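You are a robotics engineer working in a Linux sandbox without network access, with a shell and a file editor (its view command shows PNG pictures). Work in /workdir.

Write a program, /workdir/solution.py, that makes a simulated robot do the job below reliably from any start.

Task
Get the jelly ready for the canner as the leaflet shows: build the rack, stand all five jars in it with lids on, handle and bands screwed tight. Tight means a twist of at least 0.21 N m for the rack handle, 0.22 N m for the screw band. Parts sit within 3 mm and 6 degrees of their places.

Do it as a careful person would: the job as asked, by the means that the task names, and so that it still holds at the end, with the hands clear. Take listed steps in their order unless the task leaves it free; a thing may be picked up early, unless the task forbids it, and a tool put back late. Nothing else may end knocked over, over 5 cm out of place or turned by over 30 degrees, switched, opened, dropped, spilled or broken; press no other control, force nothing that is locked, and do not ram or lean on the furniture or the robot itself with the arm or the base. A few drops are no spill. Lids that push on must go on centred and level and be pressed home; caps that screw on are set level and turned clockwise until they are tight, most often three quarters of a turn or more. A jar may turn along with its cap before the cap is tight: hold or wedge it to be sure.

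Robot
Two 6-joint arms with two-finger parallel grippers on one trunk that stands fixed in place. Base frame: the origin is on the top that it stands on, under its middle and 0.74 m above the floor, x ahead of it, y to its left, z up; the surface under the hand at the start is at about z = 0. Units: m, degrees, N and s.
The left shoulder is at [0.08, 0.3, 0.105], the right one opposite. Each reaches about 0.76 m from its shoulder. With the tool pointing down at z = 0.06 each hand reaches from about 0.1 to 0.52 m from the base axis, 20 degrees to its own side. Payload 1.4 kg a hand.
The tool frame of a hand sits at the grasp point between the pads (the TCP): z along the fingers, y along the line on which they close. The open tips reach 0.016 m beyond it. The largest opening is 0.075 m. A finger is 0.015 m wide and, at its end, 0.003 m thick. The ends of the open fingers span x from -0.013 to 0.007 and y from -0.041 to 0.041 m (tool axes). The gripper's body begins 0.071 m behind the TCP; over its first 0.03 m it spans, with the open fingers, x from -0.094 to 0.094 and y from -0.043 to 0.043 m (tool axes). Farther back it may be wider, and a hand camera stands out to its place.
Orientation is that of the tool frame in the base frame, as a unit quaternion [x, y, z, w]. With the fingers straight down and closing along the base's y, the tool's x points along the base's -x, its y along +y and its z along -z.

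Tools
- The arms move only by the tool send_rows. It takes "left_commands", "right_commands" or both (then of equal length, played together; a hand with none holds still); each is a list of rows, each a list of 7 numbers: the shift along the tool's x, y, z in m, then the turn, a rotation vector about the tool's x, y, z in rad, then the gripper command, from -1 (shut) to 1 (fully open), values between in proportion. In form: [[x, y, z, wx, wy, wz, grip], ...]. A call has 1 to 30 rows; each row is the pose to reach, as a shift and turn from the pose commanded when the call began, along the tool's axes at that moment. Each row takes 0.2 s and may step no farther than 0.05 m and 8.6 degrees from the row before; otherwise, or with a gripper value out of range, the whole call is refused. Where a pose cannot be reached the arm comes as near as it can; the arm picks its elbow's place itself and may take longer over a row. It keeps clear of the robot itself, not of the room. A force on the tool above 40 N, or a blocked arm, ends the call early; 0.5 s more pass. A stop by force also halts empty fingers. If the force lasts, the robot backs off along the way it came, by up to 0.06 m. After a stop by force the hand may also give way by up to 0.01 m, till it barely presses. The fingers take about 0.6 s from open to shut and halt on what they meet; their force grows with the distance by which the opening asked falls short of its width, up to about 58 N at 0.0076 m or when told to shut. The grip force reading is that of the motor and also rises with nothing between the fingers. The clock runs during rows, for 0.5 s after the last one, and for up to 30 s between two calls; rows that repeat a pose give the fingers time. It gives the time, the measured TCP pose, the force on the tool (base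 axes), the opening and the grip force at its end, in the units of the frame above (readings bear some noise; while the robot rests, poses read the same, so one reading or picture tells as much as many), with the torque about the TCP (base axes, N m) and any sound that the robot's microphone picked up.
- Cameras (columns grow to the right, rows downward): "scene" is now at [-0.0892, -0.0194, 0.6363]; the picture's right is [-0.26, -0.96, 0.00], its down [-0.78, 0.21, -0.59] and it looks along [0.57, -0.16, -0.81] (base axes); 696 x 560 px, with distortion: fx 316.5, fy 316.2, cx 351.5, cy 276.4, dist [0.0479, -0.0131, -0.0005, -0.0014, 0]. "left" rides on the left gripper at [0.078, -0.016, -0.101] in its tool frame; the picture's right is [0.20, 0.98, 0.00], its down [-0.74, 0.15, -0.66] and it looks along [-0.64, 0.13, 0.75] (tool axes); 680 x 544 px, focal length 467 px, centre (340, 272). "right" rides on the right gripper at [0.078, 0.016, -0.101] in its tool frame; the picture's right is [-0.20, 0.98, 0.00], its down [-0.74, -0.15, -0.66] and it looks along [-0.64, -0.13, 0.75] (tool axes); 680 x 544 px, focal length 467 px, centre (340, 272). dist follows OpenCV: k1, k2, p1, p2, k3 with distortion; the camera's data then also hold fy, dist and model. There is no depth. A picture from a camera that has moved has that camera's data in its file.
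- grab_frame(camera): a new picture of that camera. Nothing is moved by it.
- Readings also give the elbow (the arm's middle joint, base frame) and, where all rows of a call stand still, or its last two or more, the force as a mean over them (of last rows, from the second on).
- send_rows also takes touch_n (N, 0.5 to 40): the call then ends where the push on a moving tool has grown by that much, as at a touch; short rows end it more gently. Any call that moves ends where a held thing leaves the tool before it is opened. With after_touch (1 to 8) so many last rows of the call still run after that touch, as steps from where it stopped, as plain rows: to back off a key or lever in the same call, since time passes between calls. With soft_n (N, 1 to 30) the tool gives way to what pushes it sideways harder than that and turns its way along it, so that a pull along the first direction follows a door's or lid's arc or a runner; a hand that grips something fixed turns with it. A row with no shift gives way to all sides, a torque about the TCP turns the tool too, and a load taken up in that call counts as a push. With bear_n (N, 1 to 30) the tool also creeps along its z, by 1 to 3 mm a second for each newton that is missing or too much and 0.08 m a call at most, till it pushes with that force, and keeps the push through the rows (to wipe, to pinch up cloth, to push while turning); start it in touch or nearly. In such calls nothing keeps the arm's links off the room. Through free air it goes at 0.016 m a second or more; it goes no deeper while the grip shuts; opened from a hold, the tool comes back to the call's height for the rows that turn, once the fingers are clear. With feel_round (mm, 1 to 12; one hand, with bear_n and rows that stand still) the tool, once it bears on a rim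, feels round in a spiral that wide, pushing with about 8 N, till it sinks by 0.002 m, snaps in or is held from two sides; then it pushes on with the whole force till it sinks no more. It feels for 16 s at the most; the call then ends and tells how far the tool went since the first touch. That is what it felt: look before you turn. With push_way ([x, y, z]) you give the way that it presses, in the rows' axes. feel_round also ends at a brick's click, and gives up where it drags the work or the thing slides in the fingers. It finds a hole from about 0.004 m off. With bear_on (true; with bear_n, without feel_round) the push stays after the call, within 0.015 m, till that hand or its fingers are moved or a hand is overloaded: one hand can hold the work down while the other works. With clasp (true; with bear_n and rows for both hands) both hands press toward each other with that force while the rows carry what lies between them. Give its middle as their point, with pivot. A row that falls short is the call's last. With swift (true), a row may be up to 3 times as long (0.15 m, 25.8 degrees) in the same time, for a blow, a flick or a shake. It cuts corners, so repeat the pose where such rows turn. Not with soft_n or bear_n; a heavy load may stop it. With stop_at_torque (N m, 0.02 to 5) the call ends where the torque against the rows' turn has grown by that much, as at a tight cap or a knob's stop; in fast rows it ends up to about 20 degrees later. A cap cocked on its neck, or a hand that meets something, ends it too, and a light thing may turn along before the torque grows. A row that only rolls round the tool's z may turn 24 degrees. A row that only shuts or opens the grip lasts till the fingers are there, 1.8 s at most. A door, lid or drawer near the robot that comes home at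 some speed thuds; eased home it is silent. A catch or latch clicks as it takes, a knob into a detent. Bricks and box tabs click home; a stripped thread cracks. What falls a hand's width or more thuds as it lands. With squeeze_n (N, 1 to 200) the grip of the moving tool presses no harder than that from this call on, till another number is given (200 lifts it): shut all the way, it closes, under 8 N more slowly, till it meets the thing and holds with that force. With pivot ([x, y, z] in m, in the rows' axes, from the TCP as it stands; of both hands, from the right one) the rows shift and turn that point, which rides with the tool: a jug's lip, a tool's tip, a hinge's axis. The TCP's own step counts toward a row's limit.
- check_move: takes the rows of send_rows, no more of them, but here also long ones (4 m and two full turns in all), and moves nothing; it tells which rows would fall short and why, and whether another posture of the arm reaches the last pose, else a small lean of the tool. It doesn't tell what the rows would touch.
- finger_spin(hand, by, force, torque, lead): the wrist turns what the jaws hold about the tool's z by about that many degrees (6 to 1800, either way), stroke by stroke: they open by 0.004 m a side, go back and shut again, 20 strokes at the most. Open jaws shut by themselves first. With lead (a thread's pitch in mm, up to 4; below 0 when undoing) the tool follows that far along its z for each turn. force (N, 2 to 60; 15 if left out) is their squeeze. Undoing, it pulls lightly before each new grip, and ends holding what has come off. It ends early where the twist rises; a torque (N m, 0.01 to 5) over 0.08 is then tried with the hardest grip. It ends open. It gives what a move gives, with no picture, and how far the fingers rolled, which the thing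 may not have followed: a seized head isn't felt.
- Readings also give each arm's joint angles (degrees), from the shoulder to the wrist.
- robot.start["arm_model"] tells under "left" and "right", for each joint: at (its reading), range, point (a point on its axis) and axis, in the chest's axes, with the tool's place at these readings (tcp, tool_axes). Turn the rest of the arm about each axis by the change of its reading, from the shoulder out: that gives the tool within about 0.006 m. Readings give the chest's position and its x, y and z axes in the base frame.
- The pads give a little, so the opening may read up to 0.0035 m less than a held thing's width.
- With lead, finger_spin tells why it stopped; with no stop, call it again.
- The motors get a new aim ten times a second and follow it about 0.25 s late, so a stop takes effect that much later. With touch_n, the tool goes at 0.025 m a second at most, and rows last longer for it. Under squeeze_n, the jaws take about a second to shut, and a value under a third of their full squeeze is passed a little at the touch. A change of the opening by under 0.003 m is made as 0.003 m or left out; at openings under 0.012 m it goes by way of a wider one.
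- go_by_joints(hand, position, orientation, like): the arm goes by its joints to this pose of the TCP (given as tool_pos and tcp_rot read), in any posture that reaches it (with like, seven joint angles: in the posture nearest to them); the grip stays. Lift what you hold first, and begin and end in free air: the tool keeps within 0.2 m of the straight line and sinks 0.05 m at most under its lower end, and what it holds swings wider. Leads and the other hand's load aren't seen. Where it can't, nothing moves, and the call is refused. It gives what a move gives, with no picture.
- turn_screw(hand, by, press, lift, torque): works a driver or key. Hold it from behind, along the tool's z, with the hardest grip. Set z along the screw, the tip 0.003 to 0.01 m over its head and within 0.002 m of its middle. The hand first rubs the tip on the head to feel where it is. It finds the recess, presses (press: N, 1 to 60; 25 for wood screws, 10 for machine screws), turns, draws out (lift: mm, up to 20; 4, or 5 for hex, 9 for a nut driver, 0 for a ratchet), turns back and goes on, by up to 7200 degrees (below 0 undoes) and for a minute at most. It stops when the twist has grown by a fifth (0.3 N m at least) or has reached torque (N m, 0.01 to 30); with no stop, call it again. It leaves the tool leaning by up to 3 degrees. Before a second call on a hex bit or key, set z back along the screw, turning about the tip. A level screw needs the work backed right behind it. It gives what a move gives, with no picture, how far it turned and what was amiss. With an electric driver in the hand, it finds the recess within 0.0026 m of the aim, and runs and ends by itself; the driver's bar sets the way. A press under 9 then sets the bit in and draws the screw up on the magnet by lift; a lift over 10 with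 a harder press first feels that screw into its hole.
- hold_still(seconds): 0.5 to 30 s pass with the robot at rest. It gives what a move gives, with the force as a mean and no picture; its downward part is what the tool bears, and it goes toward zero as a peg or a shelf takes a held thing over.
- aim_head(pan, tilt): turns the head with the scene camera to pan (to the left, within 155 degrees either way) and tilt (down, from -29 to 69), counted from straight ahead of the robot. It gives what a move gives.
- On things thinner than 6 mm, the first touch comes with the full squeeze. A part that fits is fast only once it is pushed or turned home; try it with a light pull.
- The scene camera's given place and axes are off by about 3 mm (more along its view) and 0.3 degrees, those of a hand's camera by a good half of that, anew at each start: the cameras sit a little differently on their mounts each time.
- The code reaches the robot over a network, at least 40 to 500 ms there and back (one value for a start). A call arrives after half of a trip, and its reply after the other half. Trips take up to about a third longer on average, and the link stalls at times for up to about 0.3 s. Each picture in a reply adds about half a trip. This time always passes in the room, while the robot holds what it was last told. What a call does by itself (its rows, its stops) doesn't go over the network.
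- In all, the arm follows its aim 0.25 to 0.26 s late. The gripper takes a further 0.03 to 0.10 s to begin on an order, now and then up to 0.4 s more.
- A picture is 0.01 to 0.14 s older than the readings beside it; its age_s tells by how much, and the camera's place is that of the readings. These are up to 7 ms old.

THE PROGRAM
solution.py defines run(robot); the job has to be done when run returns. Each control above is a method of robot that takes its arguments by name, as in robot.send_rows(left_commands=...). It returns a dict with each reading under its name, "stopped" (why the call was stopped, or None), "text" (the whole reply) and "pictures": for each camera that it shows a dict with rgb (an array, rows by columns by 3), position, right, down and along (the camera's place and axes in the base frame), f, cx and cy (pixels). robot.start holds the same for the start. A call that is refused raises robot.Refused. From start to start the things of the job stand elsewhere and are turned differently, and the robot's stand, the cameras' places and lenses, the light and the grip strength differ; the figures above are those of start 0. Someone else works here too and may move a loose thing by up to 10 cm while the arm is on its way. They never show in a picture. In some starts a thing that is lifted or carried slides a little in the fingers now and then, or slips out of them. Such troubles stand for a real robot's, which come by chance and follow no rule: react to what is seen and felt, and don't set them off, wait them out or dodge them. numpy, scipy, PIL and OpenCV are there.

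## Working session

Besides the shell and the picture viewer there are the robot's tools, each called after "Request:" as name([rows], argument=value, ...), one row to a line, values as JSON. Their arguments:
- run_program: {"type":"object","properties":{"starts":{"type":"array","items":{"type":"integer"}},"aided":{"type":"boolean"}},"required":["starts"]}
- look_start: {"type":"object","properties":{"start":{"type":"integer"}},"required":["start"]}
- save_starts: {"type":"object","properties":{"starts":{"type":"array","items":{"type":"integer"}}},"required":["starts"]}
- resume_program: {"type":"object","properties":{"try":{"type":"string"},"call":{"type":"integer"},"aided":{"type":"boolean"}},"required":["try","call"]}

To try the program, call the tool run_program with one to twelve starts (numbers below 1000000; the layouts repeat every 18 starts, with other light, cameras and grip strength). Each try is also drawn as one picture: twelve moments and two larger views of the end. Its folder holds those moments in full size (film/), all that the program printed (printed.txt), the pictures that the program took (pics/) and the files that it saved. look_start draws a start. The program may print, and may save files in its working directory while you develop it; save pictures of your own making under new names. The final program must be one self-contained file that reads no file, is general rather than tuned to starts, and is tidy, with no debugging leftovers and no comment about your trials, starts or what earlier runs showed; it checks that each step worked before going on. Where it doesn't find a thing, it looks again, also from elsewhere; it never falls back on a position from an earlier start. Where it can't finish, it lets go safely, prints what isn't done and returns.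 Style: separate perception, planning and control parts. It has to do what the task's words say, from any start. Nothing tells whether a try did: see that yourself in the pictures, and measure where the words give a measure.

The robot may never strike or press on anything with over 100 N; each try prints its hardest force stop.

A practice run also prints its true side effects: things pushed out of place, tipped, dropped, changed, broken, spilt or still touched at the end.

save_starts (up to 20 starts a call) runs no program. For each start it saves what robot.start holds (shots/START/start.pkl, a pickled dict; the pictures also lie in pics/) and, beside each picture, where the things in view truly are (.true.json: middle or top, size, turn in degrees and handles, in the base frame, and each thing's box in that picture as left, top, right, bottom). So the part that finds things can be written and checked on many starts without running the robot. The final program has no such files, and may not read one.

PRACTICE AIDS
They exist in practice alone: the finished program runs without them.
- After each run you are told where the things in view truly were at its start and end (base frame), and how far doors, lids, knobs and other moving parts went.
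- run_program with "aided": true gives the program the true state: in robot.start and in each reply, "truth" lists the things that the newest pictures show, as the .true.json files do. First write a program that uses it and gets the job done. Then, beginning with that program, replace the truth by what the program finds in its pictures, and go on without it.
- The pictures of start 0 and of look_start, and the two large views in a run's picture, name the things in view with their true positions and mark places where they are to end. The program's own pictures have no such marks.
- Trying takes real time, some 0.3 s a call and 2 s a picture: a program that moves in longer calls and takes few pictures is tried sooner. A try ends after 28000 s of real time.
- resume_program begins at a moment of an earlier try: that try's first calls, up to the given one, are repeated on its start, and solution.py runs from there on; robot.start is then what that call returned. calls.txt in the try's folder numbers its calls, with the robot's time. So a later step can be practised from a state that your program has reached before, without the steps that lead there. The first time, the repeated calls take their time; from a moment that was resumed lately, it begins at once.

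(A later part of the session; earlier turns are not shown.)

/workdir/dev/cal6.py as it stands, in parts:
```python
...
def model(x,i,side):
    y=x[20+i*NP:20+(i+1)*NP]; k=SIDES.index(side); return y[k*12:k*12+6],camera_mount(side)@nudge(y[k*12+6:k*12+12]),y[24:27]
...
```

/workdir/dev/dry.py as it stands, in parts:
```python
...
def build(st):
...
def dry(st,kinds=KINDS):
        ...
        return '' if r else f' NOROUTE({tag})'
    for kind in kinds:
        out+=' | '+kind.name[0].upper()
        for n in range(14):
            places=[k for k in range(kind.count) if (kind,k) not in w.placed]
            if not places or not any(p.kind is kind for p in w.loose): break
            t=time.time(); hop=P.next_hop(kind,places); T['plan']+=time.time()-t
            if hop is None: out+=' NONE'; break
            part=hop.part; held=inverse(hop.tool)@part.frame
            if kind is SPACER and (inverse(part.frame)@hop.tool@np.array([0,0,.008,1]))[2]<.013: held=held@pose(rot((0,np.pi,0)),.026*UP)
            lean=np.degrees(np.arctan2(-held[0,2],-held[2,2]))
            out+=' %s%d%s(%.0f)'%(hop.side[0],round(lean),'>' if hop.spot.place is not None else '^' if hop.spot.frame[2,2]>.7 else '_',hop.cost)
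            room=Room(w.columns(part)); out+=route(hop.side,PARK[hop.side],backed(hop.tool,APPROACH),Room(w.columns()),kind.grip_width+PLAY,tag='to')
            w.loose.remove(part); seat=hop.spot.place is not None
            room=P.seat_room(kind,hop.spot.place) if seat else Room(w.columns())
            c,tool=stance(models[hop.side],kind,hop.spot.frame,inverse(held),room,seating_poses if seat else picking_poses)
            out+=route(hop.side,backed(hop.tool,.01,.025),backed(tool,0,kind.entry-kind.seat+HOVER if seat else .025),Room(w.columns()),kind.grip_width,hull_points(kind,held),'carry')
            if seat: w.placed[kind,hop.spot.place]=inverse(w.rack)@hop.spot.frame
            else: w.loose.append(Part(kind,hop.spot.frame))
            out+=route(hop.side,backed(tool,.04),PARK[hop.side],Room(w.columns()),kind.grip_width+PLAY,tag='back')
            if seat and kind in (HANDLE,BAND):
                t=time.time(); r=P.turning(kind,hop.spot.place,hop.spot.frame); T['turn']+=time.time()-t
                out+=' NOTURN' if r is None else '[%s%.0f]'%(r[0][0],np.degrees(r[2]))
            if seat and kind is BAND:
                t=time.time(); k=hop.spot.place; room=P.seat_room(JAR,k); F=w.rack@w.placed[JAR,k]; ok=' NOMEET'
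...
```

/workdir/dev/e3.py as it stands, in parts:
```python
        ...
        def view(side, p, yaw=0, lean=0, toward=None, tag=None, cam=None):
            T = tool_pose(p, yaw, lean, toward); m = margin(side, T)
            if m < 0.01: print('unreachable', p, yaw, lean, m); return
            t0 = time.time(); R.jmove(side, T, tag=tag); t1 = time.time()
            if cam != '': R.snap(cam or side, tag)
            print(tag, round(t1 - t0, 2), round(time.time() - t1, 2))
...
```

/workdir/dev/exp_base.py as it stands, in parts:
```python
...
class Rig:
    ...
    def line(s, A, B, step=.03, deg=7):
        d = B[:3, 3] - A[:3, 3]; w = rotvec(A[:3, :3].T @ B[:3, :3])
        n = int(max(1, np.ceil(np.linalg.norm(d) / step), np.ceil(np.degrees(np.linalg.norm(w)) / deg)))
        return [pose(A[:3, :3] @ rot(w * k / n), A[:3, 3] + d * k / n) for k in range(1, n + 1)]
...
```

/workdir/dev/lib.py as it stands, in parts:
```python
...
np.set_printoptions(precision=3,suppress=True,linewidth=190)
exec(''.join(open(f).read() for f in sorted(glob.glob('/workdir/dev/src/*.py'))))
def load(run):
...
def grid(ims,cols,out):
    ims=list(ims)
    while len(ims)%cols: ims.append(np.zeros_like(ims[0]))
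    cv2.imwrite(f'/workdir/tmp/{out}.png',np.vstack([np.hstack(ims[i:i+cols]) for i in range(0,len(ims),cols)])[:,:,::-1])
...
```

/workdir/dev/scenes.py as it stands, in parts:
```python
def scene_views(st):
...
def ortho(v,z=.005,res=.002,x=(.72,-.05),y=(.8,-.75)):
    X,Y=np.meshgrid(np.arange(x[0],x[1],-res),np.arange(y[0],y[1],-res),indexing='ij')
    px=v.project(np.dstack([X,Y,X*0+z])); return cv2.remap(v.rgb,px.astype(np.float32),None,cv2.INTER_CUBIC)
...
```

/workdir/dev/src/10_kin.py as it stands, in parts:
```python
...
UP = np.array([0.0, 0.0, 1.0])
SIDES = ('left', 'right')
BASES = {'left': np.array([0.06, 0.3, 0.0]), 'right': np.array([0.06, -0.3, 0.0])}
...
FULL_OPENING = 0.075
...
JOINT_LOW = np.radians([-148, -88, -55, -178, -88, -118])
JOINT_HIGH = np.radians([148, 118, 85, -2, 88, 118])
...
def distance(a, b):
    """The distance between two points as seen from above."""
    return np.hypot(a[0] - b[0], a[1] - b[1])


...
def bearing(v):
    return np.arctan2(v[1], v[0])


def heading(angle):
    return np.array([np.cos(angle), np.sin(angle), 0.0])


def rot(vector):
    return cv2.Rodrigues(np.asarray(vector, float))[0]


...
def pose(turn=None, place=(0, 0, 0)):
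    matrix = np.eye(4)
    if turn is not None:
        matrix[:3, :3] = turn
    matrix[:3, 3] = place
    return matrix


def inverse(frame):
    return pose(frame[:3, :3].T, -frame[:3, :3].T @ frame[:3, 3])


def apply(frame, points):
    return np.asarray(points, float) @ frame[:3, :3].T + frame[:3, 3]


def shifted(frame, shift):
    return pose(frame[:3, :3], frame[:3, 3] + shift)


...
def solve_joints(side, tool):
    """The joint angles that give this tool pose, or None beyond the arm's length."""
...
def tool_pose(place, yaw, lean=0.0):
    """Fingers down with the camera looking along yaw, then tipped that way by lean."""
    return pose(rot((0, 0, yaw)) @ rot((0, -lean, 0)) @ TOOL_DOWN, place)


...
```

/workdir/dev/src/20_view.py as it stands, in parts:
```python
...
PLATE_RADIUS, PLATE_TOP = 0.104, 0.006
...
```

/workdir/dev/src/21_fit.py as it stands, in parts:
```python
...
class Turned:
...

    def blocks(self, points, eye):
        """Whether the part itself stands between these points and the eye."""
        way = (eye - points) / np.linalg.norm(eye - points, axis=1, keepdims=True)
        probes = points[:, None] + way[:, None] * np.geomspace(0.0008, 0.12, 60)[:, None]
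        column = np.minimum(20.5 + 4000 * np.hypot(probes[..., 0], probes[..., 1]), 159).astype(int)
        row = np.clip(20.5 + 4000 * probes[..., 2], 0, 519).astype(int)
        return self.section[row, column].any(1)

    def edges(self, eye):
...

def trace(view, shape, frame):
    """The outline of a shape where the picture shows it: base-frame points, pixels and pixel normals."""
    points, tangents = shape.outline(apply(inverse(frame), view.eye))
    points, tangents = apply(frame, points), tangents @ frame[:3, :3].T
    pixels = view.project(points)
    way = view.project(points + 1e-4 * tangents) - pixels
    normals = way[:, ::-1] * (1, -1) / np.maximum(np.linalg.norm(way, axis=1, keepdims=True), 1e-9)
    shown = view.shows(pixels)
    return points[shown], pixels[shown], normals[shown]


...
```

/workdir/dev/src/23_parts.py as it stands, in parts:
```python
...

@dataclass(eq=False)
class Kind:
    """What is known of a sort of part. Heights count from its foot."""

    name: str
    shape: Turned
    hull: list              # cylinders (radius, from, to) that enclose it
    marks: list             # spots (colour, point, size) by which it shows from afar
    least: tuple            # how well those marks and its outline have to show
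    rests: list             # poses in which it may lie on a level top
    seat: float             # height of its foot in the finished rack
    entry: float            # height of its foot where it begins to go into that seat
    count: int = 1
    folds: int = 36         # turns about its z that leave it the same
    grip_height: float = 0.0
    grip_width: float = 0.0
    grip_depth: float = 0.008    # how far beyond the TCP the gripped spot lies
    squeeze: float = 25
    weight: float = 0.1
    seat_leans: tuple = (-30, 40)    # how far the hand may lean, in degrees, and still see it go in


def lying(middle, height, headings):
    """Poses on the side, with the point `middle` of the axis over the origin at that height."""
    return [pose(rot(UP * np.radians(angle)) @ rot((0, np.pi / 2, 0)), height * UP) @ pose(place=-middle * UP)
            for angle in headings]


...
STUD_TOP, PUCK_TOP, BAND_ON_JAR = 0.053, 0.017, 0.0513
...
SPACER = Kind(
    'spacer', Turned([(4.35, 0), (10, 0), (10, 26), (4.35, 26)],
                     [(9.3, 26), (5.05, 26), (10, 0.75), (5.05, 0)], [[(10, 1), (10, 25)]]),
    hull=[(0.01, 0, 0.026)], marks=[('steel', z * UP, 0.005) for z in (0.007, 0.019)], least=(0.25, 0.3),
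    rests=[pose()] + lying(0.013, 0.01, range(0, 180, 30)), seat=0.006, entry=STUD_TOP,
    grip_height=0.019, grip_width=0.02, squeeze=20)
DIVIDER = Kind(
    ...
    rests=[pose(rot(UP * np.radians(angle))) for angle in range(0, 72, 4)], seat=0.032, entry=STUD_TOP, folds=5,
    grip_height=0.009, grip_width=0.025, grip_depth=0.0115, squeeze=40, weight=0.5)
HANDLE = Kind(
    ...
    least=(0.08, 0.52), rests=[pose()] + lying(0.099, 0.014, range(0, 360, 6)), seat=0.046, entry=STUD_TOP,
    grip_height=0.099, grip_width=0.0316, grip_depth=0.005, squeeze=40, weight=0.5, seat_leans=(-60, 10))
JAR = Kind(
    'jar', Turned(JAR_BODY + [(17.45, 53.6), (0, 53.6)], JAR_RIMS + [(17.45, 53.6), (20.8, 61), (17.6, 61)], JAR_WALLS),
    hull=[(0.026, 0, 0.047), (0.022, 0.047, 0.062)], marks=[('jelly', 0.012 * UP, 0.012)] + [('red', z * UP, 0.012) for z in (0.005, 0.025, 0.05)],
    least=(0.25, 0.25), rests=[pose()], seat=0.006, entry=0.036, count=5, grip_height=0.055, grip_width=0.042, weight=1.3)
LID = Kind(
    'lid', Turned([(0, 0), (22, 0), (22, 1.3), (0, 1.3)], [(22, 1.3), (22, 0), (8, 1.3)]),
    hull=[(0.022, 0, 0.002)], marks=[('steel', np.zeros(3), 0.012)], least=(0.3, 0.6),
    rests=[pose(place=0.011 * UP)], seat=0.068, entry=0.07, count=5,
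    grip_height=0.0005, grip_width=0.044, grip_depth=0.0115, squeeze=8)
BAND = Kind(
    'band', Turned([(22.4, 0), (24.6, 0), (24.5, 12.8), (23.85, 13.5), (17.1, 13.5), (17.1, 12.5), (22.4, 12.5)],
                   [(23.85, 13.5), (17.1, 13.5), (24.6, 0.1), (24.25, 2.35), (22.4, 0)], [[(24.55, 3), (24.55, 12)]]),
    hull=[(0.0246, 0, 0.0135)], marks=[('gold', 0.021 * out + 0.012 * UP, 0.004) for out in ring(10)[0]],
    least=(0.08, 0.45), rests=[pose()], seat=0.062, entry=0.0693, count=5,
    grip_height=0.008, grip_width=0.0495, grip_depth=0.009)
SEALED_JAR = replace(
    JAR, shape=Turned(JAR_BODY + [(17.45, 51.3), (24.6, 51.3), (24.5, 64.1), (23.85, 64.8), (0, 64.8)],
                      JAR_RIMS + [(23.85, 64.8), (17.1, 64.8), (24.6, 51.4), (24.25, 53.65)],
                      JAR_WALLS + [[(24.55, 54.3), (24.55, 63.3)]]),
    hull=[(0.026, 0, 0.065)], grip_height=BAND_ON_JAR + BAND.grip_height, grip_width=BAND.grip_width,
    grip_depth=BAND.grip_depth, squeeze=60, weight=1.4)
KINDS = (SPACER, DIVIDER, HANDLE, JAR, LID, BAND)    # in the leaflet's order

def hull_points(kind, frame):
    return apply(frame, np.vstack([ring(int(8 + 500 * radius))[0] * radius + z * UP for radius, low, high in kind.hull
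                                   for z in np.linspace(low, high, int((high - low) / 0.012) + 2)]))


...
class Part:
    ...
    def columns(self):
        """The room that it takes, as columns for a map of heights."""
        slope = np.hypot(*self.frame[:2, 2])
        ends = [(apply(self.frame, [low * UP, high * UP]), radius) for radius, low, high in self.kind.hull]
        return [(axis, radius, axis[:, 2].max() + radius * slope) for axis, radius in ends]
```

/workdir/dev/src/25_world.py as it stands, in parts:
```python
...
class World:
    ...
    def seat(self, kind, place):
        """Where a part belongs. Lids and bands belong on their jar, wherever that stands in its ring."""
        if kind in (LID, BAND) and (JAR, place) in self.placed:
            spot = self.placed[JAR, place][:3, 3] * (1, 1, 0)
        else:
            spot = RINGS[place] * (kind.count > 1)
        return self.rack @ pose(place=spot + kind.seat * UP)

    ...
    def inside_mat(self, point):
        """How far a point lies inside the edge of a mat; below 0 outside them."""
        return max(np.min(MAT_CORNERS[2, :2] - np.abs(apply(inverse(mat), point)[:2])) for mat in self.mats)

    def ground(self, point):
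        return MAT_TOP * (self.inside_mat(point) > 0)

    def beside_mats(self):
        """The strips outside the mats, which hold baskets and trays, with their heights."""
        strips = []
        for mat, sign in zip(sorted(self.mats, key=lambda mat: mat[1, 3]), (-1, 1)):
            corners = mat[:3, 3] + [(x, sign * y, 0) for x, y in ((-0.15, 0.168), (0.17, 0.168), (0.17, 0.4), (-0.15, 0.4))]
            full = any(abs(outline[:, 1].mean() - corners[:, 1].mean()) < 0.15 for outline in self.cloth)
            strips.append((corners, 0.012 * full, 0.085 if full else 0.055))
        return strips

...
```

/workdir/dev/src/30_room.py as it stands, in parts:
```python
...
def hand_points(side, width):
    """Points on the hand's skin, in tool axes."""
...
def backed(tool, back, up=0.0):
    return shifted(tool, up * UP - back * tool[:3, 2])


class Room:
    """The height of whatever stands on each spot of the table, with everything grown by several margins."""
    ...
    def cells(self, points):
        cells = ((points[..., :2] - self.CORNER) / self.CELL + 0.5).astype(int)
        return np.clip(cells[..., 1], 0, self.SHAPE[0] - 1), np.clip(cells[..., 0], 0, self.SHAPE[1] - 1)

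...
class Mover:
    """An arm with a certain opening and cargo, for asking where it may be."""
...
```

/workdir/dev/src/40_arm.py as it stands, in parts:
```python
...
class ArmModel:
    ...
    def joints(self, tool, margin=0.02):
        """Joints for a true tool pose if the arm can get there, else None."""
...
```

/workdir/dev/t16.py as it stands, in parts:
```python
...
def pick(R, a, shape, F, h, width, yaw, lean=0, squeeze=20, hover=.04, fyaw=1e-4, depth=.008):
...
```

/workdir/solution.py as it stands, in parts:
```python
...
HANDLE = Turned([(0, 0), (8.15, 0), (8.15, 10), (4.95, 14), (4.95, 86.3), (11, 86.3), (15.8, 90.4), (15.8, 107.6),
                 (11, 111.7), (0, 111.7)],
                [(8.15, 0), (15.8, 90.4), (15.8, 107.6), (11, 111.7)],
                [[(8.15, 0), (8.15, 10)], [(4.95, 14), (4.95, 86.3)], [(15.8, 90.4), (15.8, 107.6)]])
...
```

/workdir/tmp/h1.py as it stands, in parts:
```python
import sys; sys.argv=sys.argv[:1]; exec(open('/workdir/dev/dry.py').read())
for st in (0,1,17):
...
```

```bash
cd /workdir; cat > tmp/h2.py <<'E'
import sys; sys.argv=sys.argv[:1]; exec(open('/workdir/dev/dry.py').read())
ims=[]
for st in range(18):
    t=[t for t in LAY[st] if 'handle' in t['name']][0]
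    if t['tilt']<45: continue
    v=scene_views(st)['park']; c=np.array(t['centre'])+np.r_[OFF[st],0]*0
    w=build(st); part=[p for p in w.loose if p.kind is HANDLE][0]; m=part.middle
    im=ortho(v,z=.016,res=.001,x=(m[0]+.16,m[0]-.16),y=(m[1]+.16,m[1]-.16))[:320,:320].copy()
    for corners,_,_ in w.beside_mats():
        cv2.polylines(im,[np.c_[(m[1]+.16-corners[:,1])*1000,(m[0]+.16-corners[:,0])*1000].astype(np.int32)],True,(0,0,255))
    cv2.putText(im,str(st),(5,20),0,.7,(255,255,0),2); ims.append(im)
    print(st,t['centre'],m.round(3),[x[:3,3].round(3) for x in w.mats])
grid(ims,4,'out')
E
python3 tmp/h2.py
```

```text
0 [0.421, -0.6, 0.021] [ 0.426 -0.605  0.021] [array([ 0.361, -0.476,  0.008]), array([0.361, 0.114, 0.008])]
1 [0.433, -0.268, 0.016] [ 0.434 -0.268  0.021] [array([ 0.364, -0.126,  0.008]), array([0.366, 0.464, 0.008])]
4 [0.408, -0.551, 0.021] [ 0.407 -0.551  0.02 ] [array([ 0.357, -0.424,  0.008]), array([0.364, 0.14 , 0.008])]
5 [0.335, -0.258, 0.016] [ 0.331 -0.26   0.022] [array([ 0.359, -0.128,  0.008]), array([0.36 , 0.462, 0.008])]
6 [0.474, -0.557, 0.021] [ 0.473 -0.557  0.021] [array([ 0.354, -0.422,  0.008]), array([0.357, 0.167, 0.008])]
9 [0.332, -0.557, 0.018] [ 0.335 -0.565  0.014] [array([ 0.361, -0.427,  0.008]), array([0.36 , 0.167, 0.008])]
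10 [0.39, -0.629, 0.013] [ 0.395 -0.635  0.015] [array([0.362, 0.115, 0.008]), array([ 0.368, -0.476,  0.008])]
11 [0.42, -0.627, 0.013] [ 0.417 -0.626  0.015] [array([ 0.356, -0.473,  0.008]), array([0.358, 0.112, 0.008])]
12 [0.421, -0.41, 0.018] [ 0.417 -0.409  0.015] [array([ 0.302, -0.274,  0.008]), array([0.308, 0.311, 0.008])]
13 [0.399, -0.548, 0.021] [ 0.4   -0.55   0.021] [array([ 0.36 , -0.425,  0.008]), array([0.362, 0.165, 0.008])]
16 [0.357, -0.264, 0.016] [ 0.354 -0.262  0.021] [array([ 0.359, -0.125,  0.008]), array([0.363, 0.468, 0.008])]
17 [0.637, -0.484, 0.013] [ 0.618 -0.473  0.015] [array([0.352, 0.164, 0.008]), array([ 0.35 , -0.413,  0.008])]
```

View /workdir/tmp/out.png

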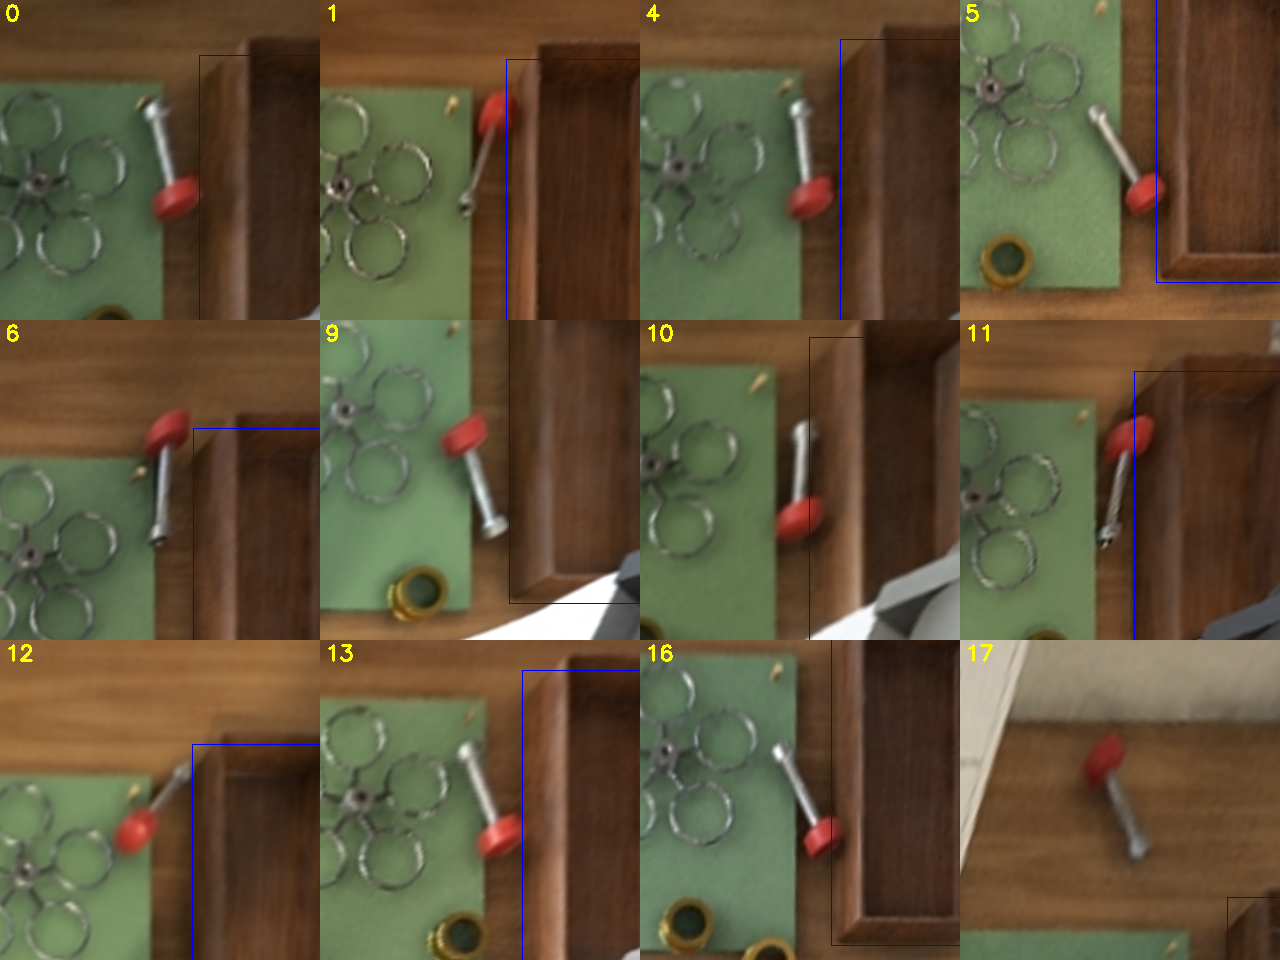

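```bash
cd /workdir; cat > tmp/h3.py <<'E'
import sys; sys.argv=sys.argv[:1]; exec(open('/workdir/dev/dry.py').read())
ims=[]
for z in (0,.03,.05):
  for st in (0,11,12,5,8):
    v=scene_views(st)['park']; o=OFF[st]
    im=ortho(v,z=z,res=.001,x=(.58+o[0],.18+o[0]),y=(-.58+o[1],-.84+o[1]))[:400,:260].copy()
    im=np.clip(im*1.7,0,255).astype(np.uint8)
    for k in range(20,260,20): cv2.line(im,(k,0),(k,8),(255,255,255)); cv2.line(im,(k,196),(k,204),(255,255,255))
    cv2.putText(im,'%d z%.2f'%(st,z),(5,30),0,.6,(255,255,0),2); ims.append(im)
grid(ims,5,'out')
E
python3 tmp/h3.py
```

```text
(no output)
```

View /workdir/tmp/out.png

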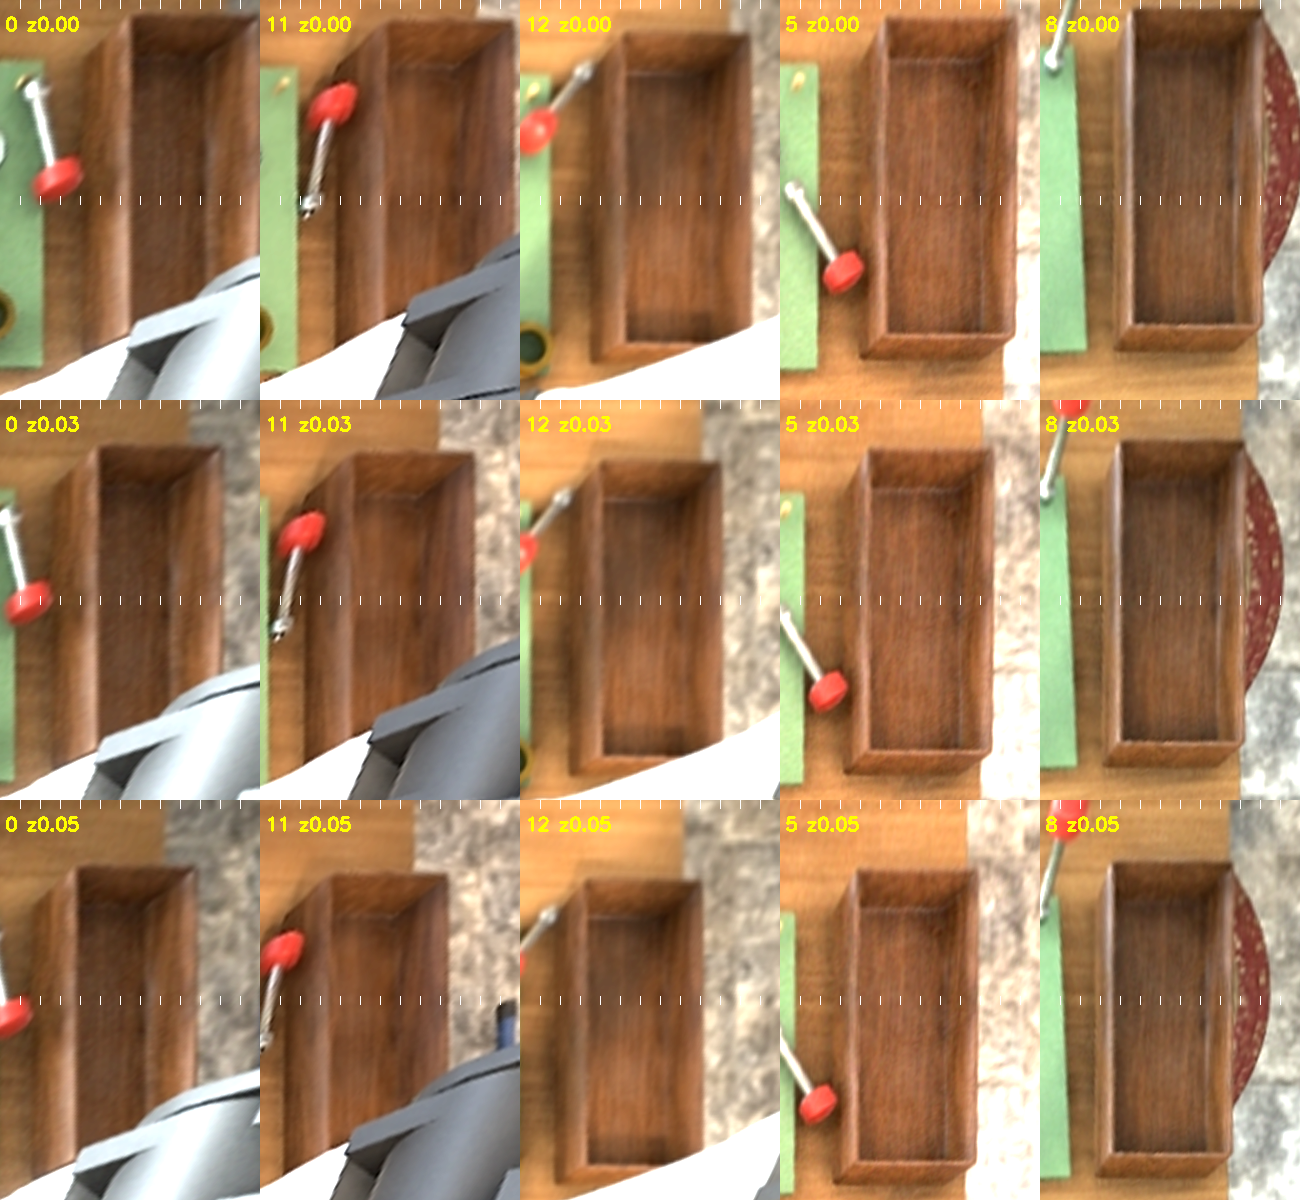

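```bash
cd /workdir; python3 - <<'E'
import re
def sub(f,a,b,n=1):
    p='/workdir/dev/src/'+f; s=open(p).read(); assert s.count(a)>=1,(f,a); open(p,'w').write(s.replace(a,b) if n==0 else s.replace(a,b,n))
sub('21_fit.py','''        probes = points[:, None] + way[:, None] * np.geomspace(0.0008, 0.12, 60)[:, None]
        column = np.minimum(20.5 + 4000 * np.hypot(probes[..., 0], probes[..., 1]), 159).astype(int)
        row = np.clip(20.5 + 4000 * probes[..., 2], 0, 519).astype(int)
        return self.section[row, column].any(1)
''','''        return self.contains(points[:, None] + way[:, None] * np.geomspace(0.0008, 0.12, 60)[:, None]).any(1)
''')
sub('21_fit.py','''    def blocks(self, points, eye):''','''    def contains(self, points):
        column = np.minimum(20.5 + 4000 * np.hypot(points[..., 0], points[..., 1]), 159).astype(int)
        return self.section[np.clip(20.5 + 4000 * points[..., 2], 0, 519).astype(int), column]

    def blocks(self, points, eye):''')
sub('21_fit.py','''def trace(view, shape, frame):''','''class Group:
    """Parts, each a shape and a pose, as one shape. Others may stand in the way without counting to it."""

    middle = np.zeros(3)

    def __init__(self, members, screens=()):
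        self.members, self.screens = list(members), list(screens)

    def outline(self, eye):
        pieces = []
        for member in self.members:
            shape, frame = member
            points, tangents = shape.outline(apply(inverse(frame), eye))
            points, tangents = apply(frame, points), tangents @ frame[:3, :3].T
            for other in self.members + self.screens:
                if other is not member and len(points):
                    shown = ~other[0].blocks(apply(inverse(other[1]), points), apply(inverse(other[1]), eye))
                    points, tangents = points[shown], tangents[shown]
            pieces.append((points, tangents))
        return tuple(map(np.vstack, zip(*pieces)))


def trace(view, shape, frame):''')
p='/workdir/dev/src/23_parts.py'; s=open(p).read()
s=s.replace('''@dataclass(eq=False)
class Kind:''','''LEANS = (-30, -20, -10, 0, 10, 20, 30, 40)
STEEP_LEANS = (-90, -75, -60, -52, -45, -38, 45, 52, 60, 75, 90)
CROSS_LEANS = (-120, -105, -90, -75, -60, 75, 90, 105, 120)


@dataclass(frozen=True)
class Grip:
    """A way to hold a part between the pads."""

    height: float           # of the gripped spot over the part's foot
    width: float
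    depth: float = 0.008    # how far beyond the TCP that spot lies
    squeeze: float = 25
    leans: tuple = LEANS    # angles in degrees that the hand may make with the part's axis
    play: float = 0.016     # how much wider the fingers open to pass it

    @property
    def opening(self):
        return self.width + self.play


@dataclass(eq=False)
class Kind:''')
s=s.replace('''    entry: float            # height of its foot where it begins to go into that seat
''','''    entry: float            # height of its foot where it begins to go into that seat
    grips: list             # the first is the one by which it is put there
''')
s=s.replace('''    grip_height: float = 0.0
    grip_width: float = 0.0
    grip_depth: float = 0.008    # how far beyond the TCP the gripped spot lies
    squeeze: float = 25
''','')
s=s.replace("grip_height=0.019, grip_width=0.02, squeeze=20)","grips=[Grip(0.019, 0.02, squeeze=20, leans=LEANS + STEEP_LEANS)])")
s=s.replace("grip_height=0.009, grip_width=0.025, grip_depth=0.0115, squeeze=40, weight=0.5)","grips=[Grip(0.009, 0.025, 0.0115, 40)], weight=0.5)")
s=s.replace("grip_height=0.099, grip_width=0.0316, grip_depth=0.005, squeeze=40, weight=0.5, seat_leans=(-60, 10))","""grips=[Grip(0.099, 0.0316, 0.005, 40, LEANS + STEEP_LEANS)]
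    + [Grip(height, 0.01, 0.011, 40, CROSS_LEANS, 0.012) for height in (0.055, 0.03)],
    weight=0.5, seat_leans=(-60, 10))""")
s=s.replace("count=5, grip_height=0.055, grip_width=0.042, weight=1.3)","count=5, grips=[Grip(0.055, 0.042)], weight=1.3)")
s=s.replace("grip_height=0.0005, grip_width=0.044, grip_depth=0.0115, squeeze=8)","grips=[Grip(0.0005, 0.044, 0.0115, 8)])")
s=s.replace("grip_height=0.008, grip_width=0.0495, grip_depth=0.009)","grips=[Grip(0.008, 0.0495, 0.009)])")
s=s.replace("""grip_height=BAND_ON_JAR + BAND.grip_height, grip_width=BAND.grip_width,
    grip_depth=BAND.grip_depth, squeeze=60, weight=1.4)""","""grips=[Grip(BAND_ON_JAR + 0.008, 0.0495, 0.009, 60)], weight=1.4)""")
open(p,'w').write(s)
sub('25_world.py','((-0.15, 0.168), (0.17, 0.168), (0.17, 0.4), (-0.15, 0.4))','((-0.15, 0.174), (0.17, 0.174), (0.17, 0.4), (-0.15, 0.4))')
E
cat > dev/src/31_plan.py <<'E'
# ---------------------------------------------------------------------------
# Planning: grasps, and the hops by which a part gets to its place
# ---------------------------------------------------------------------------

CROWDING_COSTS = (0, 0.7, 2.5, 7)
HOP_COST = 3.0
APPROACH, HOVER = 0.06, 0.016
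BAND_TILT = np.radians(9)
END_FOR_END = pose(rot((0, np.pi, 0)), 0.026 * UP)    # the spacer is the same either way up


@dataclass
class Spot:
    """A pose for a part: its place in the rack if that has a number, else somewhere to rest on the way."""

    frame: np.ndarray
    place: int = None
    cost: float = 0.0


@dataclass
class Hop:
    """One arm takes a part, which lies at `frame`, and brings it to a spot."""

    part: Part
    frame: np.ndarray
    side: str
    grip: Grip
    tool: np.ndarray
    spot: Spot
    cost: float


def grasp(grip, lean, phase=0):
    """The tool's pose in the frame of a part that it holds."""
    return backed(tool_pose(grip.height * UP, np.radians(phase), np.radians(lean)), grip.depth)


def turned(tool, frame, angle):
    """The tool's pose after the part at `frame` has been turned about its axis."""
    return frame @ pose(rot(UP * angle)) @ inverse(frame) @ tool


def tipped(tool, centre, angle):
    """The tool's pose when it leans farther by turning about a point."""
    return pose(rot(-angle * tool[:3, 1]), centre) @ shifted(tool, -centre)


def picking_poses(kind, frame, tool):
    return [backed(tool, 0, 0.004), backed(tool, APPROACH), backed(tool, APPROACH / 2), backed(tool, 0.015, 0.02)]


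def seating_poses(kind, frame, tool):
    poses = [backed(tool, 0, 0.002), backed(tool, 0, kind.entry - kind.seat + HOVER), backed(tool, 0.04)]
    if kind in (HANDLE, BAND):
        poses += [backed(turned(tool, frame, -angle), 0, 0.002) for angle in (0.4, 0.8, 1.2)[:2 + (kind is HANDLE)]]
    if kind is BAND:
        poses.append(backed(tipped(tool, frame[:3, 3], BAND_TILT), 0, 0.01))
    return poses


def strain(q, tool):
    """How awkward a posture is."""
    spare = np.minimum(q - JOINT_LOW, JOINT_HIGH - q)
    return 0.25 * q[5] ** 2 + 0.6 * q[4] ** 2 + 3 * tool[2, 1] ** 2 + 5 * np.sum(np.maximum(0.25 - spare, 0))


def stance(model, kind, grip, spot, hold, room):
    """The cost and the tool pose of the best way round to hold a part so at a spot."""
    mover, options, best = Mover(model, grip.opening), [], (np.inf, None)
    passes = picking_poses if spot.place is None else seating_poses
    for k in range(kind.folds):
        tool = spot.frame @ pose(rot(UP * 2 * np.pi * k / kind.folds)) @ hold
        if abs(tool[2, 1]) < 0.52 and (q := model.joints(tool, 0.07)) is not None:
            options.append((strain(q, tool), k, tool))
    for cost, _, tool in sorted(options):
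        worst = 0
        for passed in passes(kind, spot.frame, tool):
            if worst >= len(CROWDING_COSTS) or cost + CROWDING_COSTS[worst] >= best[0]:
                break
            worst = max(worst, mover.crowding(passed, room, 0.04)[0])
        if worst < len(CROWDING_COSTS) and cost + CROWDING_COSTS[worst] < best[0]:
            best = cost + CROWDING_COSTS[worst], tool
    return best


class Planner:
    def __init__(self, world, models):
        self.world, self.models = world, models

    def seat_room(self, kind, place, without=None):
        """The room without what belongs in this place."""
        own = [(JAR, place), (LID, place), (BAND, place)] if kind.count > 1 else [(kind, 0)]
        return Room(self.world.columns(without, own))

    def rests(self, part, room):
        """Free spots near the rack where a part may be set down."""
        world, kind = self.world, part.kind
        free = cv2.distanceTransform((room.tops[-1] < MAT_TOP + 1e-3).view(np.uint8), cv2.DIST_L2, 5) * Room.CELL
        sides, radius = [mat[1, 3] for mat in world.mats], kind.hull[0][0]
        points = np.array([(x, y, 0) for x in np.arange(0.13, world.leaflet[0, 3] - 0.05, 0.015)
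                           for y in np.arange(min(sides) - 0.1, max(sides) + 0.1, 0.015)])
        from_rack = np.hypot(*(points - world.rack[:3, 3])[:, :2].T)
        spare = np.minimum(free[room.cells(points)], from_rack - PLATE_RADIUS) - radius
        chosen = []
        for k in np.argsort(from_rack - 2 * np.minimum(spare, 0.05)):
            if (len(chosen) < 14 and spare[k] > 0.02 and abs(world.inside_mat(points[k])) > min(radius, 0.04) + 0.012
                    and all(distance(points[k], other) > 0.065 for other in chosen)):
                chosen.append(points[k] + world.ground(points[k]) * UP)
        if kind is LID:
            taken = [other.middle for other in world.loose if other is not part]
            return [Spot(pose(place=puck * (1, 1, 0) + (PUCK_TOP + 0.002) * UP)) for puck in world.pucks
                    if all(distance(puck, other) > 0.045 for other in taken)]
        spots = [Spot(pose(place=point), cost=2 * (kind is HANDLE)) for point in chosen]
        if kind in (SPACER, HANDLE):
            half = kind.hull[-1][2] / 2
            spots += [Spot(shifted(rest, point), cost=1) for point in chosen
                      if free[room.cells(point)] > half + 0.03 and abs(world.inside_mat(point)) > half + 0.012
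                      and distance(point, world.rack[:3, 3]) > PLATE_RADIUS + half + 0.02
                      for rest in lying(half, kind.hull[-1][0], range(0, 360, 45))][:32]
        return spots

    def holds(self, kind, spot, room):
        """For each arm and grasp, the cost and the tool pose of holding a part at this spot."""
        found = {}
        for side, grip in itertools.product(SIDES, kind.grips if spot.place is None else kind.grips[:1]):
            if distance(spot.frame[:3, 3], BASES[side]) > 0.72:
                continue
            for lean, phase in itertools.product(grip.leans, range(0, 360 // kind.folds, 12)):
                hold = grasp(grip, lean, phase)
                if (kind.shape.contains(apply(hold, hand_points(side, grip.width + 0.003))).any()
                        or spot.place is not None and not kind.seat_leans[0] <= lean <= kind.seat_leans[1]):
                    continue
                cost, tool = stance(self.models[side], kind, grip, spot, hold, room)
                if tool is not None:
                    slant = np.arccos(-tool[2, 2]) if spot.place is None else 1.5 * np.radians(lean)
                    found[side, grip, lean, phase] = cost + spot.cost + slant ** 2, tool
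        return found

    def next_hop(self, kind, places):
        """The first hop of the cheapest way to get one of the loose parts of a kind into one of these places."""
        parts = [part for part in self.world.loose if part.kind is kind]
        rooms = {part: Room(self.world.columns(part)) for part in parts}
        picks = [(part, frame, self.holds(kind, Spot(frame), rooms[part])) for part in parts
                 for frame in [part.frame] + [part.frame @ END_FOR_END] * (kind is SPACER)]
        picks, onward = [pick for pick in picks if pick[2]], {}
        for place in places:
            spot = Spot(self.world.seat(kind, place), place)
            room = self.seat_room(kind, place, parts[0] if len(parts) == 1 else None)
            self.merge(onward, spot, self.holds(kind, spot, room), 0)
        best = self.cheapest(picks, onward)
        if not picks or best and best.cost < 2 * HOP_COST:
            return best
        part = min(picks, key=lambda pick: min(map(first, pick[2].values())))[0]
        rests = [(spot, self.holds(kind, spot, rooms[part])) for spot in self.rests(part, rooms[part])]
        for _ in range(3):
            before = dict(onward)
            for spot, holds in rests:
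                rest = min((cost + before[key][0] for key, (cost, _) in holds.items() if key in before), default=np.inf)
                self.merge(onward, spot, holds, rest + HOP_COST)
        by_rests = self.cheapest([pick for pick in picks if pick[0] is part], onward)
        return min(filter(None, (best, by_rests)), key=lambda hop: hop.cost, default=None)

    @staticmethod
    def merge(onward, spot, holds, rest):
        """Notes this spot as the one to go to with each grasp for which it is the cheapest so far."""
        for key, (cost, _) in holds.items():
            if cost + rest < onward.get(key, (np.inf,))[0]:
                onward[key] = cost + rest, spot

    @staticmethod
    def cheapest(picks, onward):
        hops = [Hop(part, frame, *key[:2], tool, onward[key][1], cost + onward[key][0])
                for part, frame, holds in picks for key, (cost, tool) in holds.items() if key in onward]
        return min(hops, key=lambda hop: hop.cost, default=None)

    def turning(self, kind, place, frame):
        """The arm, tool pose and angle for the longest clockwise strokes on a part in the rack, or None."""
        room, options, step = self.seat_room(kind, place), [], np.pi / 18
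        for side, lean in itertools.product(SIDES, LEANS):
            mover = Mover(self.models[side], kind.grips[0].width + 0.01)
            tools = [turned(frame @ grasp(kind.grips[0], lean), frame, -k * step) for k in range(36)]
            crowding = np.array([max(mover.crowding(passed, room, 0.07)[0] for passed in (tool, backed(tool, 0.025)))
                                 for tool in tools])
            for start, count in itertools.product(range(36), range(3, 19 if kind is HANDLE else 10)):
                if (worst := np.roll(crowding, -start)[:count + 1].max()) < len(CROWDING_COSTS):
                    middle = tools[(start + count // 2) % 36]
                    cost = (25 / count + CROWDING_COSTS[int(worst)] + 2 * np.radians(lean) ** 2
                            + strain(solve_joints(side, middle), middle))
                    options.append((cost, side, tools[start], count * step))
        return min(options, key=first)[1:] if options else None

    def lifts(self, place):
        """The arms and tool poses that can take a sealed jar out of its ring, the best first."""
        spot = Spot(self.world.rack @ self.world.placed[JAR, place], place)
        holds = self.holds(SEALED_JAR, spot, self.seat_room(JAR, place))
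        return [(key[0], tool) for key, (_, tool) in sorted(holds.items(), key=lambda item: item[1][0])]

    def meeting(self, side, held, room):
        """Where one hand can twist a jar's band while the other holds its glass: both tool poses, or None."""
        other = SIDES[side == 'left']
        twister = Mover(self.models[side], SEALED_JAR.grips[0].width + 0.01, hull_points(SEALED_JAR, held))
        bare, holder = Mover(self.models[side], SEALED_JAR.grips[0].width + 0.01), Mover(self.models[other], FULL_OPENING)
        best = 0.012, None
        for tilt, z, x, y in itertools.product((35, 50), (0.08, 0.11, 0.14), (0.2, 0.16, 0.24, 0.28), (0.06, 0.12, 0, -0.06)):
            foot = np.array([x, np.sign(BASES[side][1]) * y, z])
            toward = bearing(foot - BASES[other])
            jar = pose(rot(np.radians(tilt) * heading(toward + np.pi / 2)), foot)
            for lean in (85, 70):
                hold = jar @ grasp(GLASS_GRIP, lean + tilt, np.degrees(toward))
                crowding, q = holder.crowding(hold, room, 0.15)
                if crowding or holder.crowding(backed(hold, APPROACH), room, 0.1)[0]:
                    continue
                body = cKDTree(holder.body(hold, q))
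                for spin in np.radians(range(0, 360, 20)):
                    tools = [turned(jar @ inverse(held), jar, spin - angle) for angle in (0, 0.3, 0.6)]
                    states = [twister.crowding(tool, room, 0.1) for tool in tools]
                    if not any(crowding for crowding, _ in states):
                        arms = np.vstack([bare.body(tool, q) for tool, (_, q) in zip(tools, states)])
                        between = body.query(arms, distance_upper_bound=0.04)[0].min()
                        best = max(best, (min(between, 0.04), (tools[0], hold)), key=first)
            if best[0] > 0.026:
                break
        return best[1]


E
python3 - <<'E'
p='/workdir/dev/src/23_parts.py'; s=open(p).read()
s=s.replace("KINDS = (SPACER","GLASS_GRIP = Grip(0.016, 0.052, 0.004, 60, play=0.023)\nKINDS = (SPACER")
open(p,'w').write(s)
p='/workdir/dev/dry.py'; s=open(p).read()
s=s.replace("held=inverse(hop.tool)@part.frame","held=inverse(hop.tool)@hop.frame; g=hop.grip")
s=s.replace("            if kind is SPACER and (inverse(part.frame)@hop.tool@np.array([0,0,.008,1]))[2]<.013: held=held@pose(rot((0,np.pi,0)),.026*UP)\n","")
s=s.replace("kind.grip_width+PLAY","g.opening").replace("kind.grip_width","g.width")
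s=s.replace("stance(models[hop.side],kind,hop.spot.frame,inverse(held),room,seating_poses if seat else picking_poses)","stance(models[hop.side],kind,g,hop.spot,inverse(held),room)")
s=s.replace("(hop.side[0],round(lean),","(hop.side[0]+'s'*kind.grips.index(g),round(lean),").replace("backed(hop.tool,.01,.025)","backed(hop.tool,.015,.02)")
open(p,'w').write(s)
E
(timeout 560 python3 dev/dry.py 0 2 4 6 8 10 12 14 16 > tmp/d0.txt 2>&1 & timeout 560 python3 dev/dry.py 1 3 5 7 9 11 13 15 17 > tmp/d1.txt 2>&1; wait); cat tmp/d0.txt tmp/d1.txt
```

```text
0  | S r10>(1) | D r0>(1) | H rs-60^(10) r10>(0)[r130] | J l40>(2) r40>(2) r40>(2) r40>(5) l10^(3) r0>(0) | L r0>(0) r10>(0) l30>(1) r30>(1) r30>(1) | B r0>(0)[r90]{0} r-10>(0)[r60]{0} r0>(1)[r90]{0} r0>(1)[r90]{0} r40>(3)[r70]{0} {'plan': 11, 'route': 8, 'turn': 1, 'meet': 5}
2  | S r0>(1) | D r0>(1) | H r20^(7) r10>(0)[r130] | J l-10>(1) l-10>(1) r40>(2) l10^(3) r0>(0) l10^(3) r0>(0) NOROUTE(carry) | L r10>(0) l-10>(1) r30>(1) l-10>(1) r40>(2) | B r0>(0)[r90]{0} r0>(0)[r90]{0} r10>(1)[r80]{0} r0>(5)[r60]{0} {'plan': 14, 'route': 15, 'turn': 1, 'meet': 4}
4  | S r20>(1) | D r0>(1) | H rs-60^(10) r10>(0)[r140] | J l-10>(1) r40>(2) l40>(2) r30>(2) l10^(3) r0>(0) NOROUTE(carry) | L r10>(0) r30>(1) l30>(1) r-10>(1) l0^(3) r10>(0) | B r0>(0)[r80]{0} r0>(1)[r70]{0} r0>(2)[r90]{0} r40>(4)[r90]{0} {'plan': 15, 'route': 11, 'turn': 1, 'meet': 4}
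6  | S l-38^(8) r0>(1) | D r0>(1) | H rs105_(14) r60^(9) r10>(0)[r130] | J l40>(2) r40>(2) l40>(2) l0^(3) r0>(0) l10^(4) r10>(1) | L r10>(0) r30>(1) l30>(1) l30>(1) r40>(2) | B r0>(0)[r90]{0} r0>(0)[r90]{0} r10>(1)[r80]{0} r40>(3)[r90]{0} {'plan': 26, 'route': 13, 'turn': 1, 'meet': 5}
8  | S l0>(0) | D l10>(1) | H r20^(7) l10>(0)[l130] | J l10>(1) l10>(1) l40>(2) l-20>(2) l-20>(5) | L l0>(0) l0>(0) l0>(0) l0>(1) l30>(1) | B l0>(0)[l90]{0} l-10>(0)[l70]{0} l0>(1)[l90]{0} l0>(1)[l90]{0} l40>(3)[l90]{0} {'plan': 13, 'route': 15, 'turn': 1, 'meet': 7}
10  | S r0>(1) | D r0>(1) | H rs-90_(22) r60^(9) r10>(0)[r130] | J r40>(2) l40>(2) l40>(2) r40>(2) l0^(3) r0>(0) NOROUTE(carry) | L r10>(0) r10>(0) l30>(1) r30>(1) r40>(2) | B r0>(0)[r80]{0} r0>(0) NOROUTE(carry)[r80]{0} r10>(1)[r80]{0} r-10>(2)[l90]{0} {'plan': 17, 'route': 33, 'turn': 1, 'meet': 5}
12  | S l30>(2) | D r0>(1) | H NONE | J l0>(0) l0>(0) l0>(0) l10>(0) l10>(0) | L l0>(0) l0>(0) l0>(0) l-10>(1) l-10>(1) | B l0>(0)[l90]{0} r0>(0)[r90]{0} r10>(0)[r90]{0} r10>(1)[r90]{0} NONE {'plan': 14, 'route': 5, 'turn': 1, 'meet': 3}
14  | S r0>(0) | D r0>(1) | H r30^(8) r10>(0)[r130] | J l-10>(1) r40>(2) r40>(2) l-20>(2) l20^(4) r0>(0) NOROUTE(carry) | L r10>(0) l30>(1) r30>(1) r40>(2) r40>(5) | B r0>(1)[r80]{0} r-10>(1) NOROUTE(carry)[r80]{0} r0>(2)[r90]{0} r30>(7)[r90]{0} NONE {'plan': 15, 'route': 18, 'turn': 1, 'meet': 4}
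16  | S l0>(1) | D l30>(2) | H rs-60^(12) l10>(0)[l130] | J l0>(0) l10>(1) l-10>(1) l-20>(2) l40>(2) | L l0>(0) l0>(0) l10>(0) l-10>(1) l30>(1) | B l0>(0)[l90]{0} l0>(0)[l90]{0} l0>(1)[r90]{0} l10>(1)[l90]{0} r0^(7) l40>(3)[l90]{0} {'plan': 14, 'route': 14, 'turn': 1, 'meet': 5}
1  | S r-45^(7) l0>(1) | D l30>(2) | H rss105_(15) l75^(9) l10>(0)[l140] | J l0>(0) l10>(1) l-10>(1) l40>(2) l-20>(5) | L l0>(0) l10>(0) l10>(0) l-10>(1) l30>(1) | B l0>(0)[l90]{0} l0>(1)[l80]{0} l10>(1)[l80]{0} l-20>(3)[r80]{0} l40>(3)[l90]{0} {'plan': 21, 'route': 12, 'turn': 1, 'meet': 5}
3  | S r-75_(10) l52^(5) l0>(1) | D l30>(2) | H r20^(7) l10>(0)[l130] | J l0>(0) l10>(1) l-10>(1) l-10>(1) l40>(2) | L l0>(0) l0>(0) l10>(0) l-10>(1) l30>(1) | B l0>(0)[l90]{0} l0>(0)[l90]{0} l10>(1)[l80]{0} l0>(2)[r70]{0} l40>(3)[l90]{0} {'plan': 21, 'route': 13, 'turn': 1, 'meet': 5}
5  | S l20>(1) | D l30>(2) | H rs-60^(10) l10>(0)[l140] | J l0>(0) l10>(0) l10>(1) l-10>(1) l30>(2) | L l0>(0) l10>(0) l10>(0) l-10>(1) l30>(1) | B l0>(0)[l90]{0} l0>(1)[l70]{0} l10>(1)[l90]{0} l-20>(3)[r90]{0} NONE {'plan': 12, 'route': 16, 'turn': 1, 'meet': 5}
7  | S r10>(1) | D r0>(1) | H r30^(8) r10>(0)[r140] | J r-20>(1) l40>(2) r30>(2) l40>(2) l0^(3) r0>(0) | L r10>(0) r10>(0) l30>(1) r30>(1) r40>(2) | B r0>(0)[r90]{0} r-10>(0)[r90]{0} r10>(1)[r90]{0} NONE {'plan': 13, 'route': 11, 'turn': 1, 'meet': 3}
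9  | S r-45^(10) r0>(0) | D r0>(1) | H NONE | J l20>(0) r20>(0) l20>(0) l30>(1) l30>(1) | L r10>(0) l10>(0) r30>(1) l30>(1) r40>(2) | B r0>(0)[r90]{0} r0>(0)[r90]{0} r10>(0)[l90]{0} r10>(1)[r90]{0} {'plan': 15, 'route': 6, 'turn': 1, 'meet': 3}
11  | S r10>(1) | D r0>(1) | H rss90_(17) r75^(9) r10>(0)[r140] | J r40>(2) l40>(2) l40>(2) r40>(2) l20^(3) r0>(0) NOROUTE(carry) | L r0>(0) r10>(0) r30>(1) l30>(1) r40>(2) | B r0>(0)[r90]{0} r0>(0)[r80]{0} r10>(1)[r90]{0} r0>(1)[l90]{0} {'plan': 17, 'route': 12, 'turn': 1, 'meet': 4}
13  | S r20>(1) | D r0>(1) | H rs-60^(10) r10>(0)[r140] | J l-10>(1) r40>(2) l-20>(2) l10^(3) r0>(0) l20^(3) r0>(0) NOROUTE(carry) | L r10>(0) r30>(1) l-10>(1) r-20>(2) l0^(3) r10>(0) | B r0>(0)[r80]{0} r0>(0)[r90]{0} r10>(1)[r80]{0} r0>(2)[l90]{0} r40>(3)[r90]{0} {'plan': 15, 'route': 19, 'turn': 1, 'meet': 6}
15  | S l20>(1) | D r10>(1) | H r20^(8) l10>(0)[l130] | J l0>(0) l0>(0) l10>(1) l10>(1) l30>(2) | L l0>(0) l10>(0) NOROUTE(carry) l10>(0) l0>(1) l30>(1) | B l0>(0)[l60]{0} l-10>(2)[l80]{0} l40>(3)[l90]{0} r0^(5) l10>(1)[l80]{0} NONE {'plan': 15, 'route': 20, 'turn': 1, 'meet': 4}
17  | S r30>(2) | D r0>(1) | H NONE | J l10>(0) l20>(0) l30>(1) l30>(1) l40>(2) | L l10>(0) r20>(0) l20>(0) l30>(1) r40>(2) | B r0>(1)[r90]{0} r0>(1)[r90]{0} r10>(1)[r90]{0} l30>(4)[r90]{0} NONE {'plan': 12, 'route': 8, 'turn': 1, 'meet': 4}
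```

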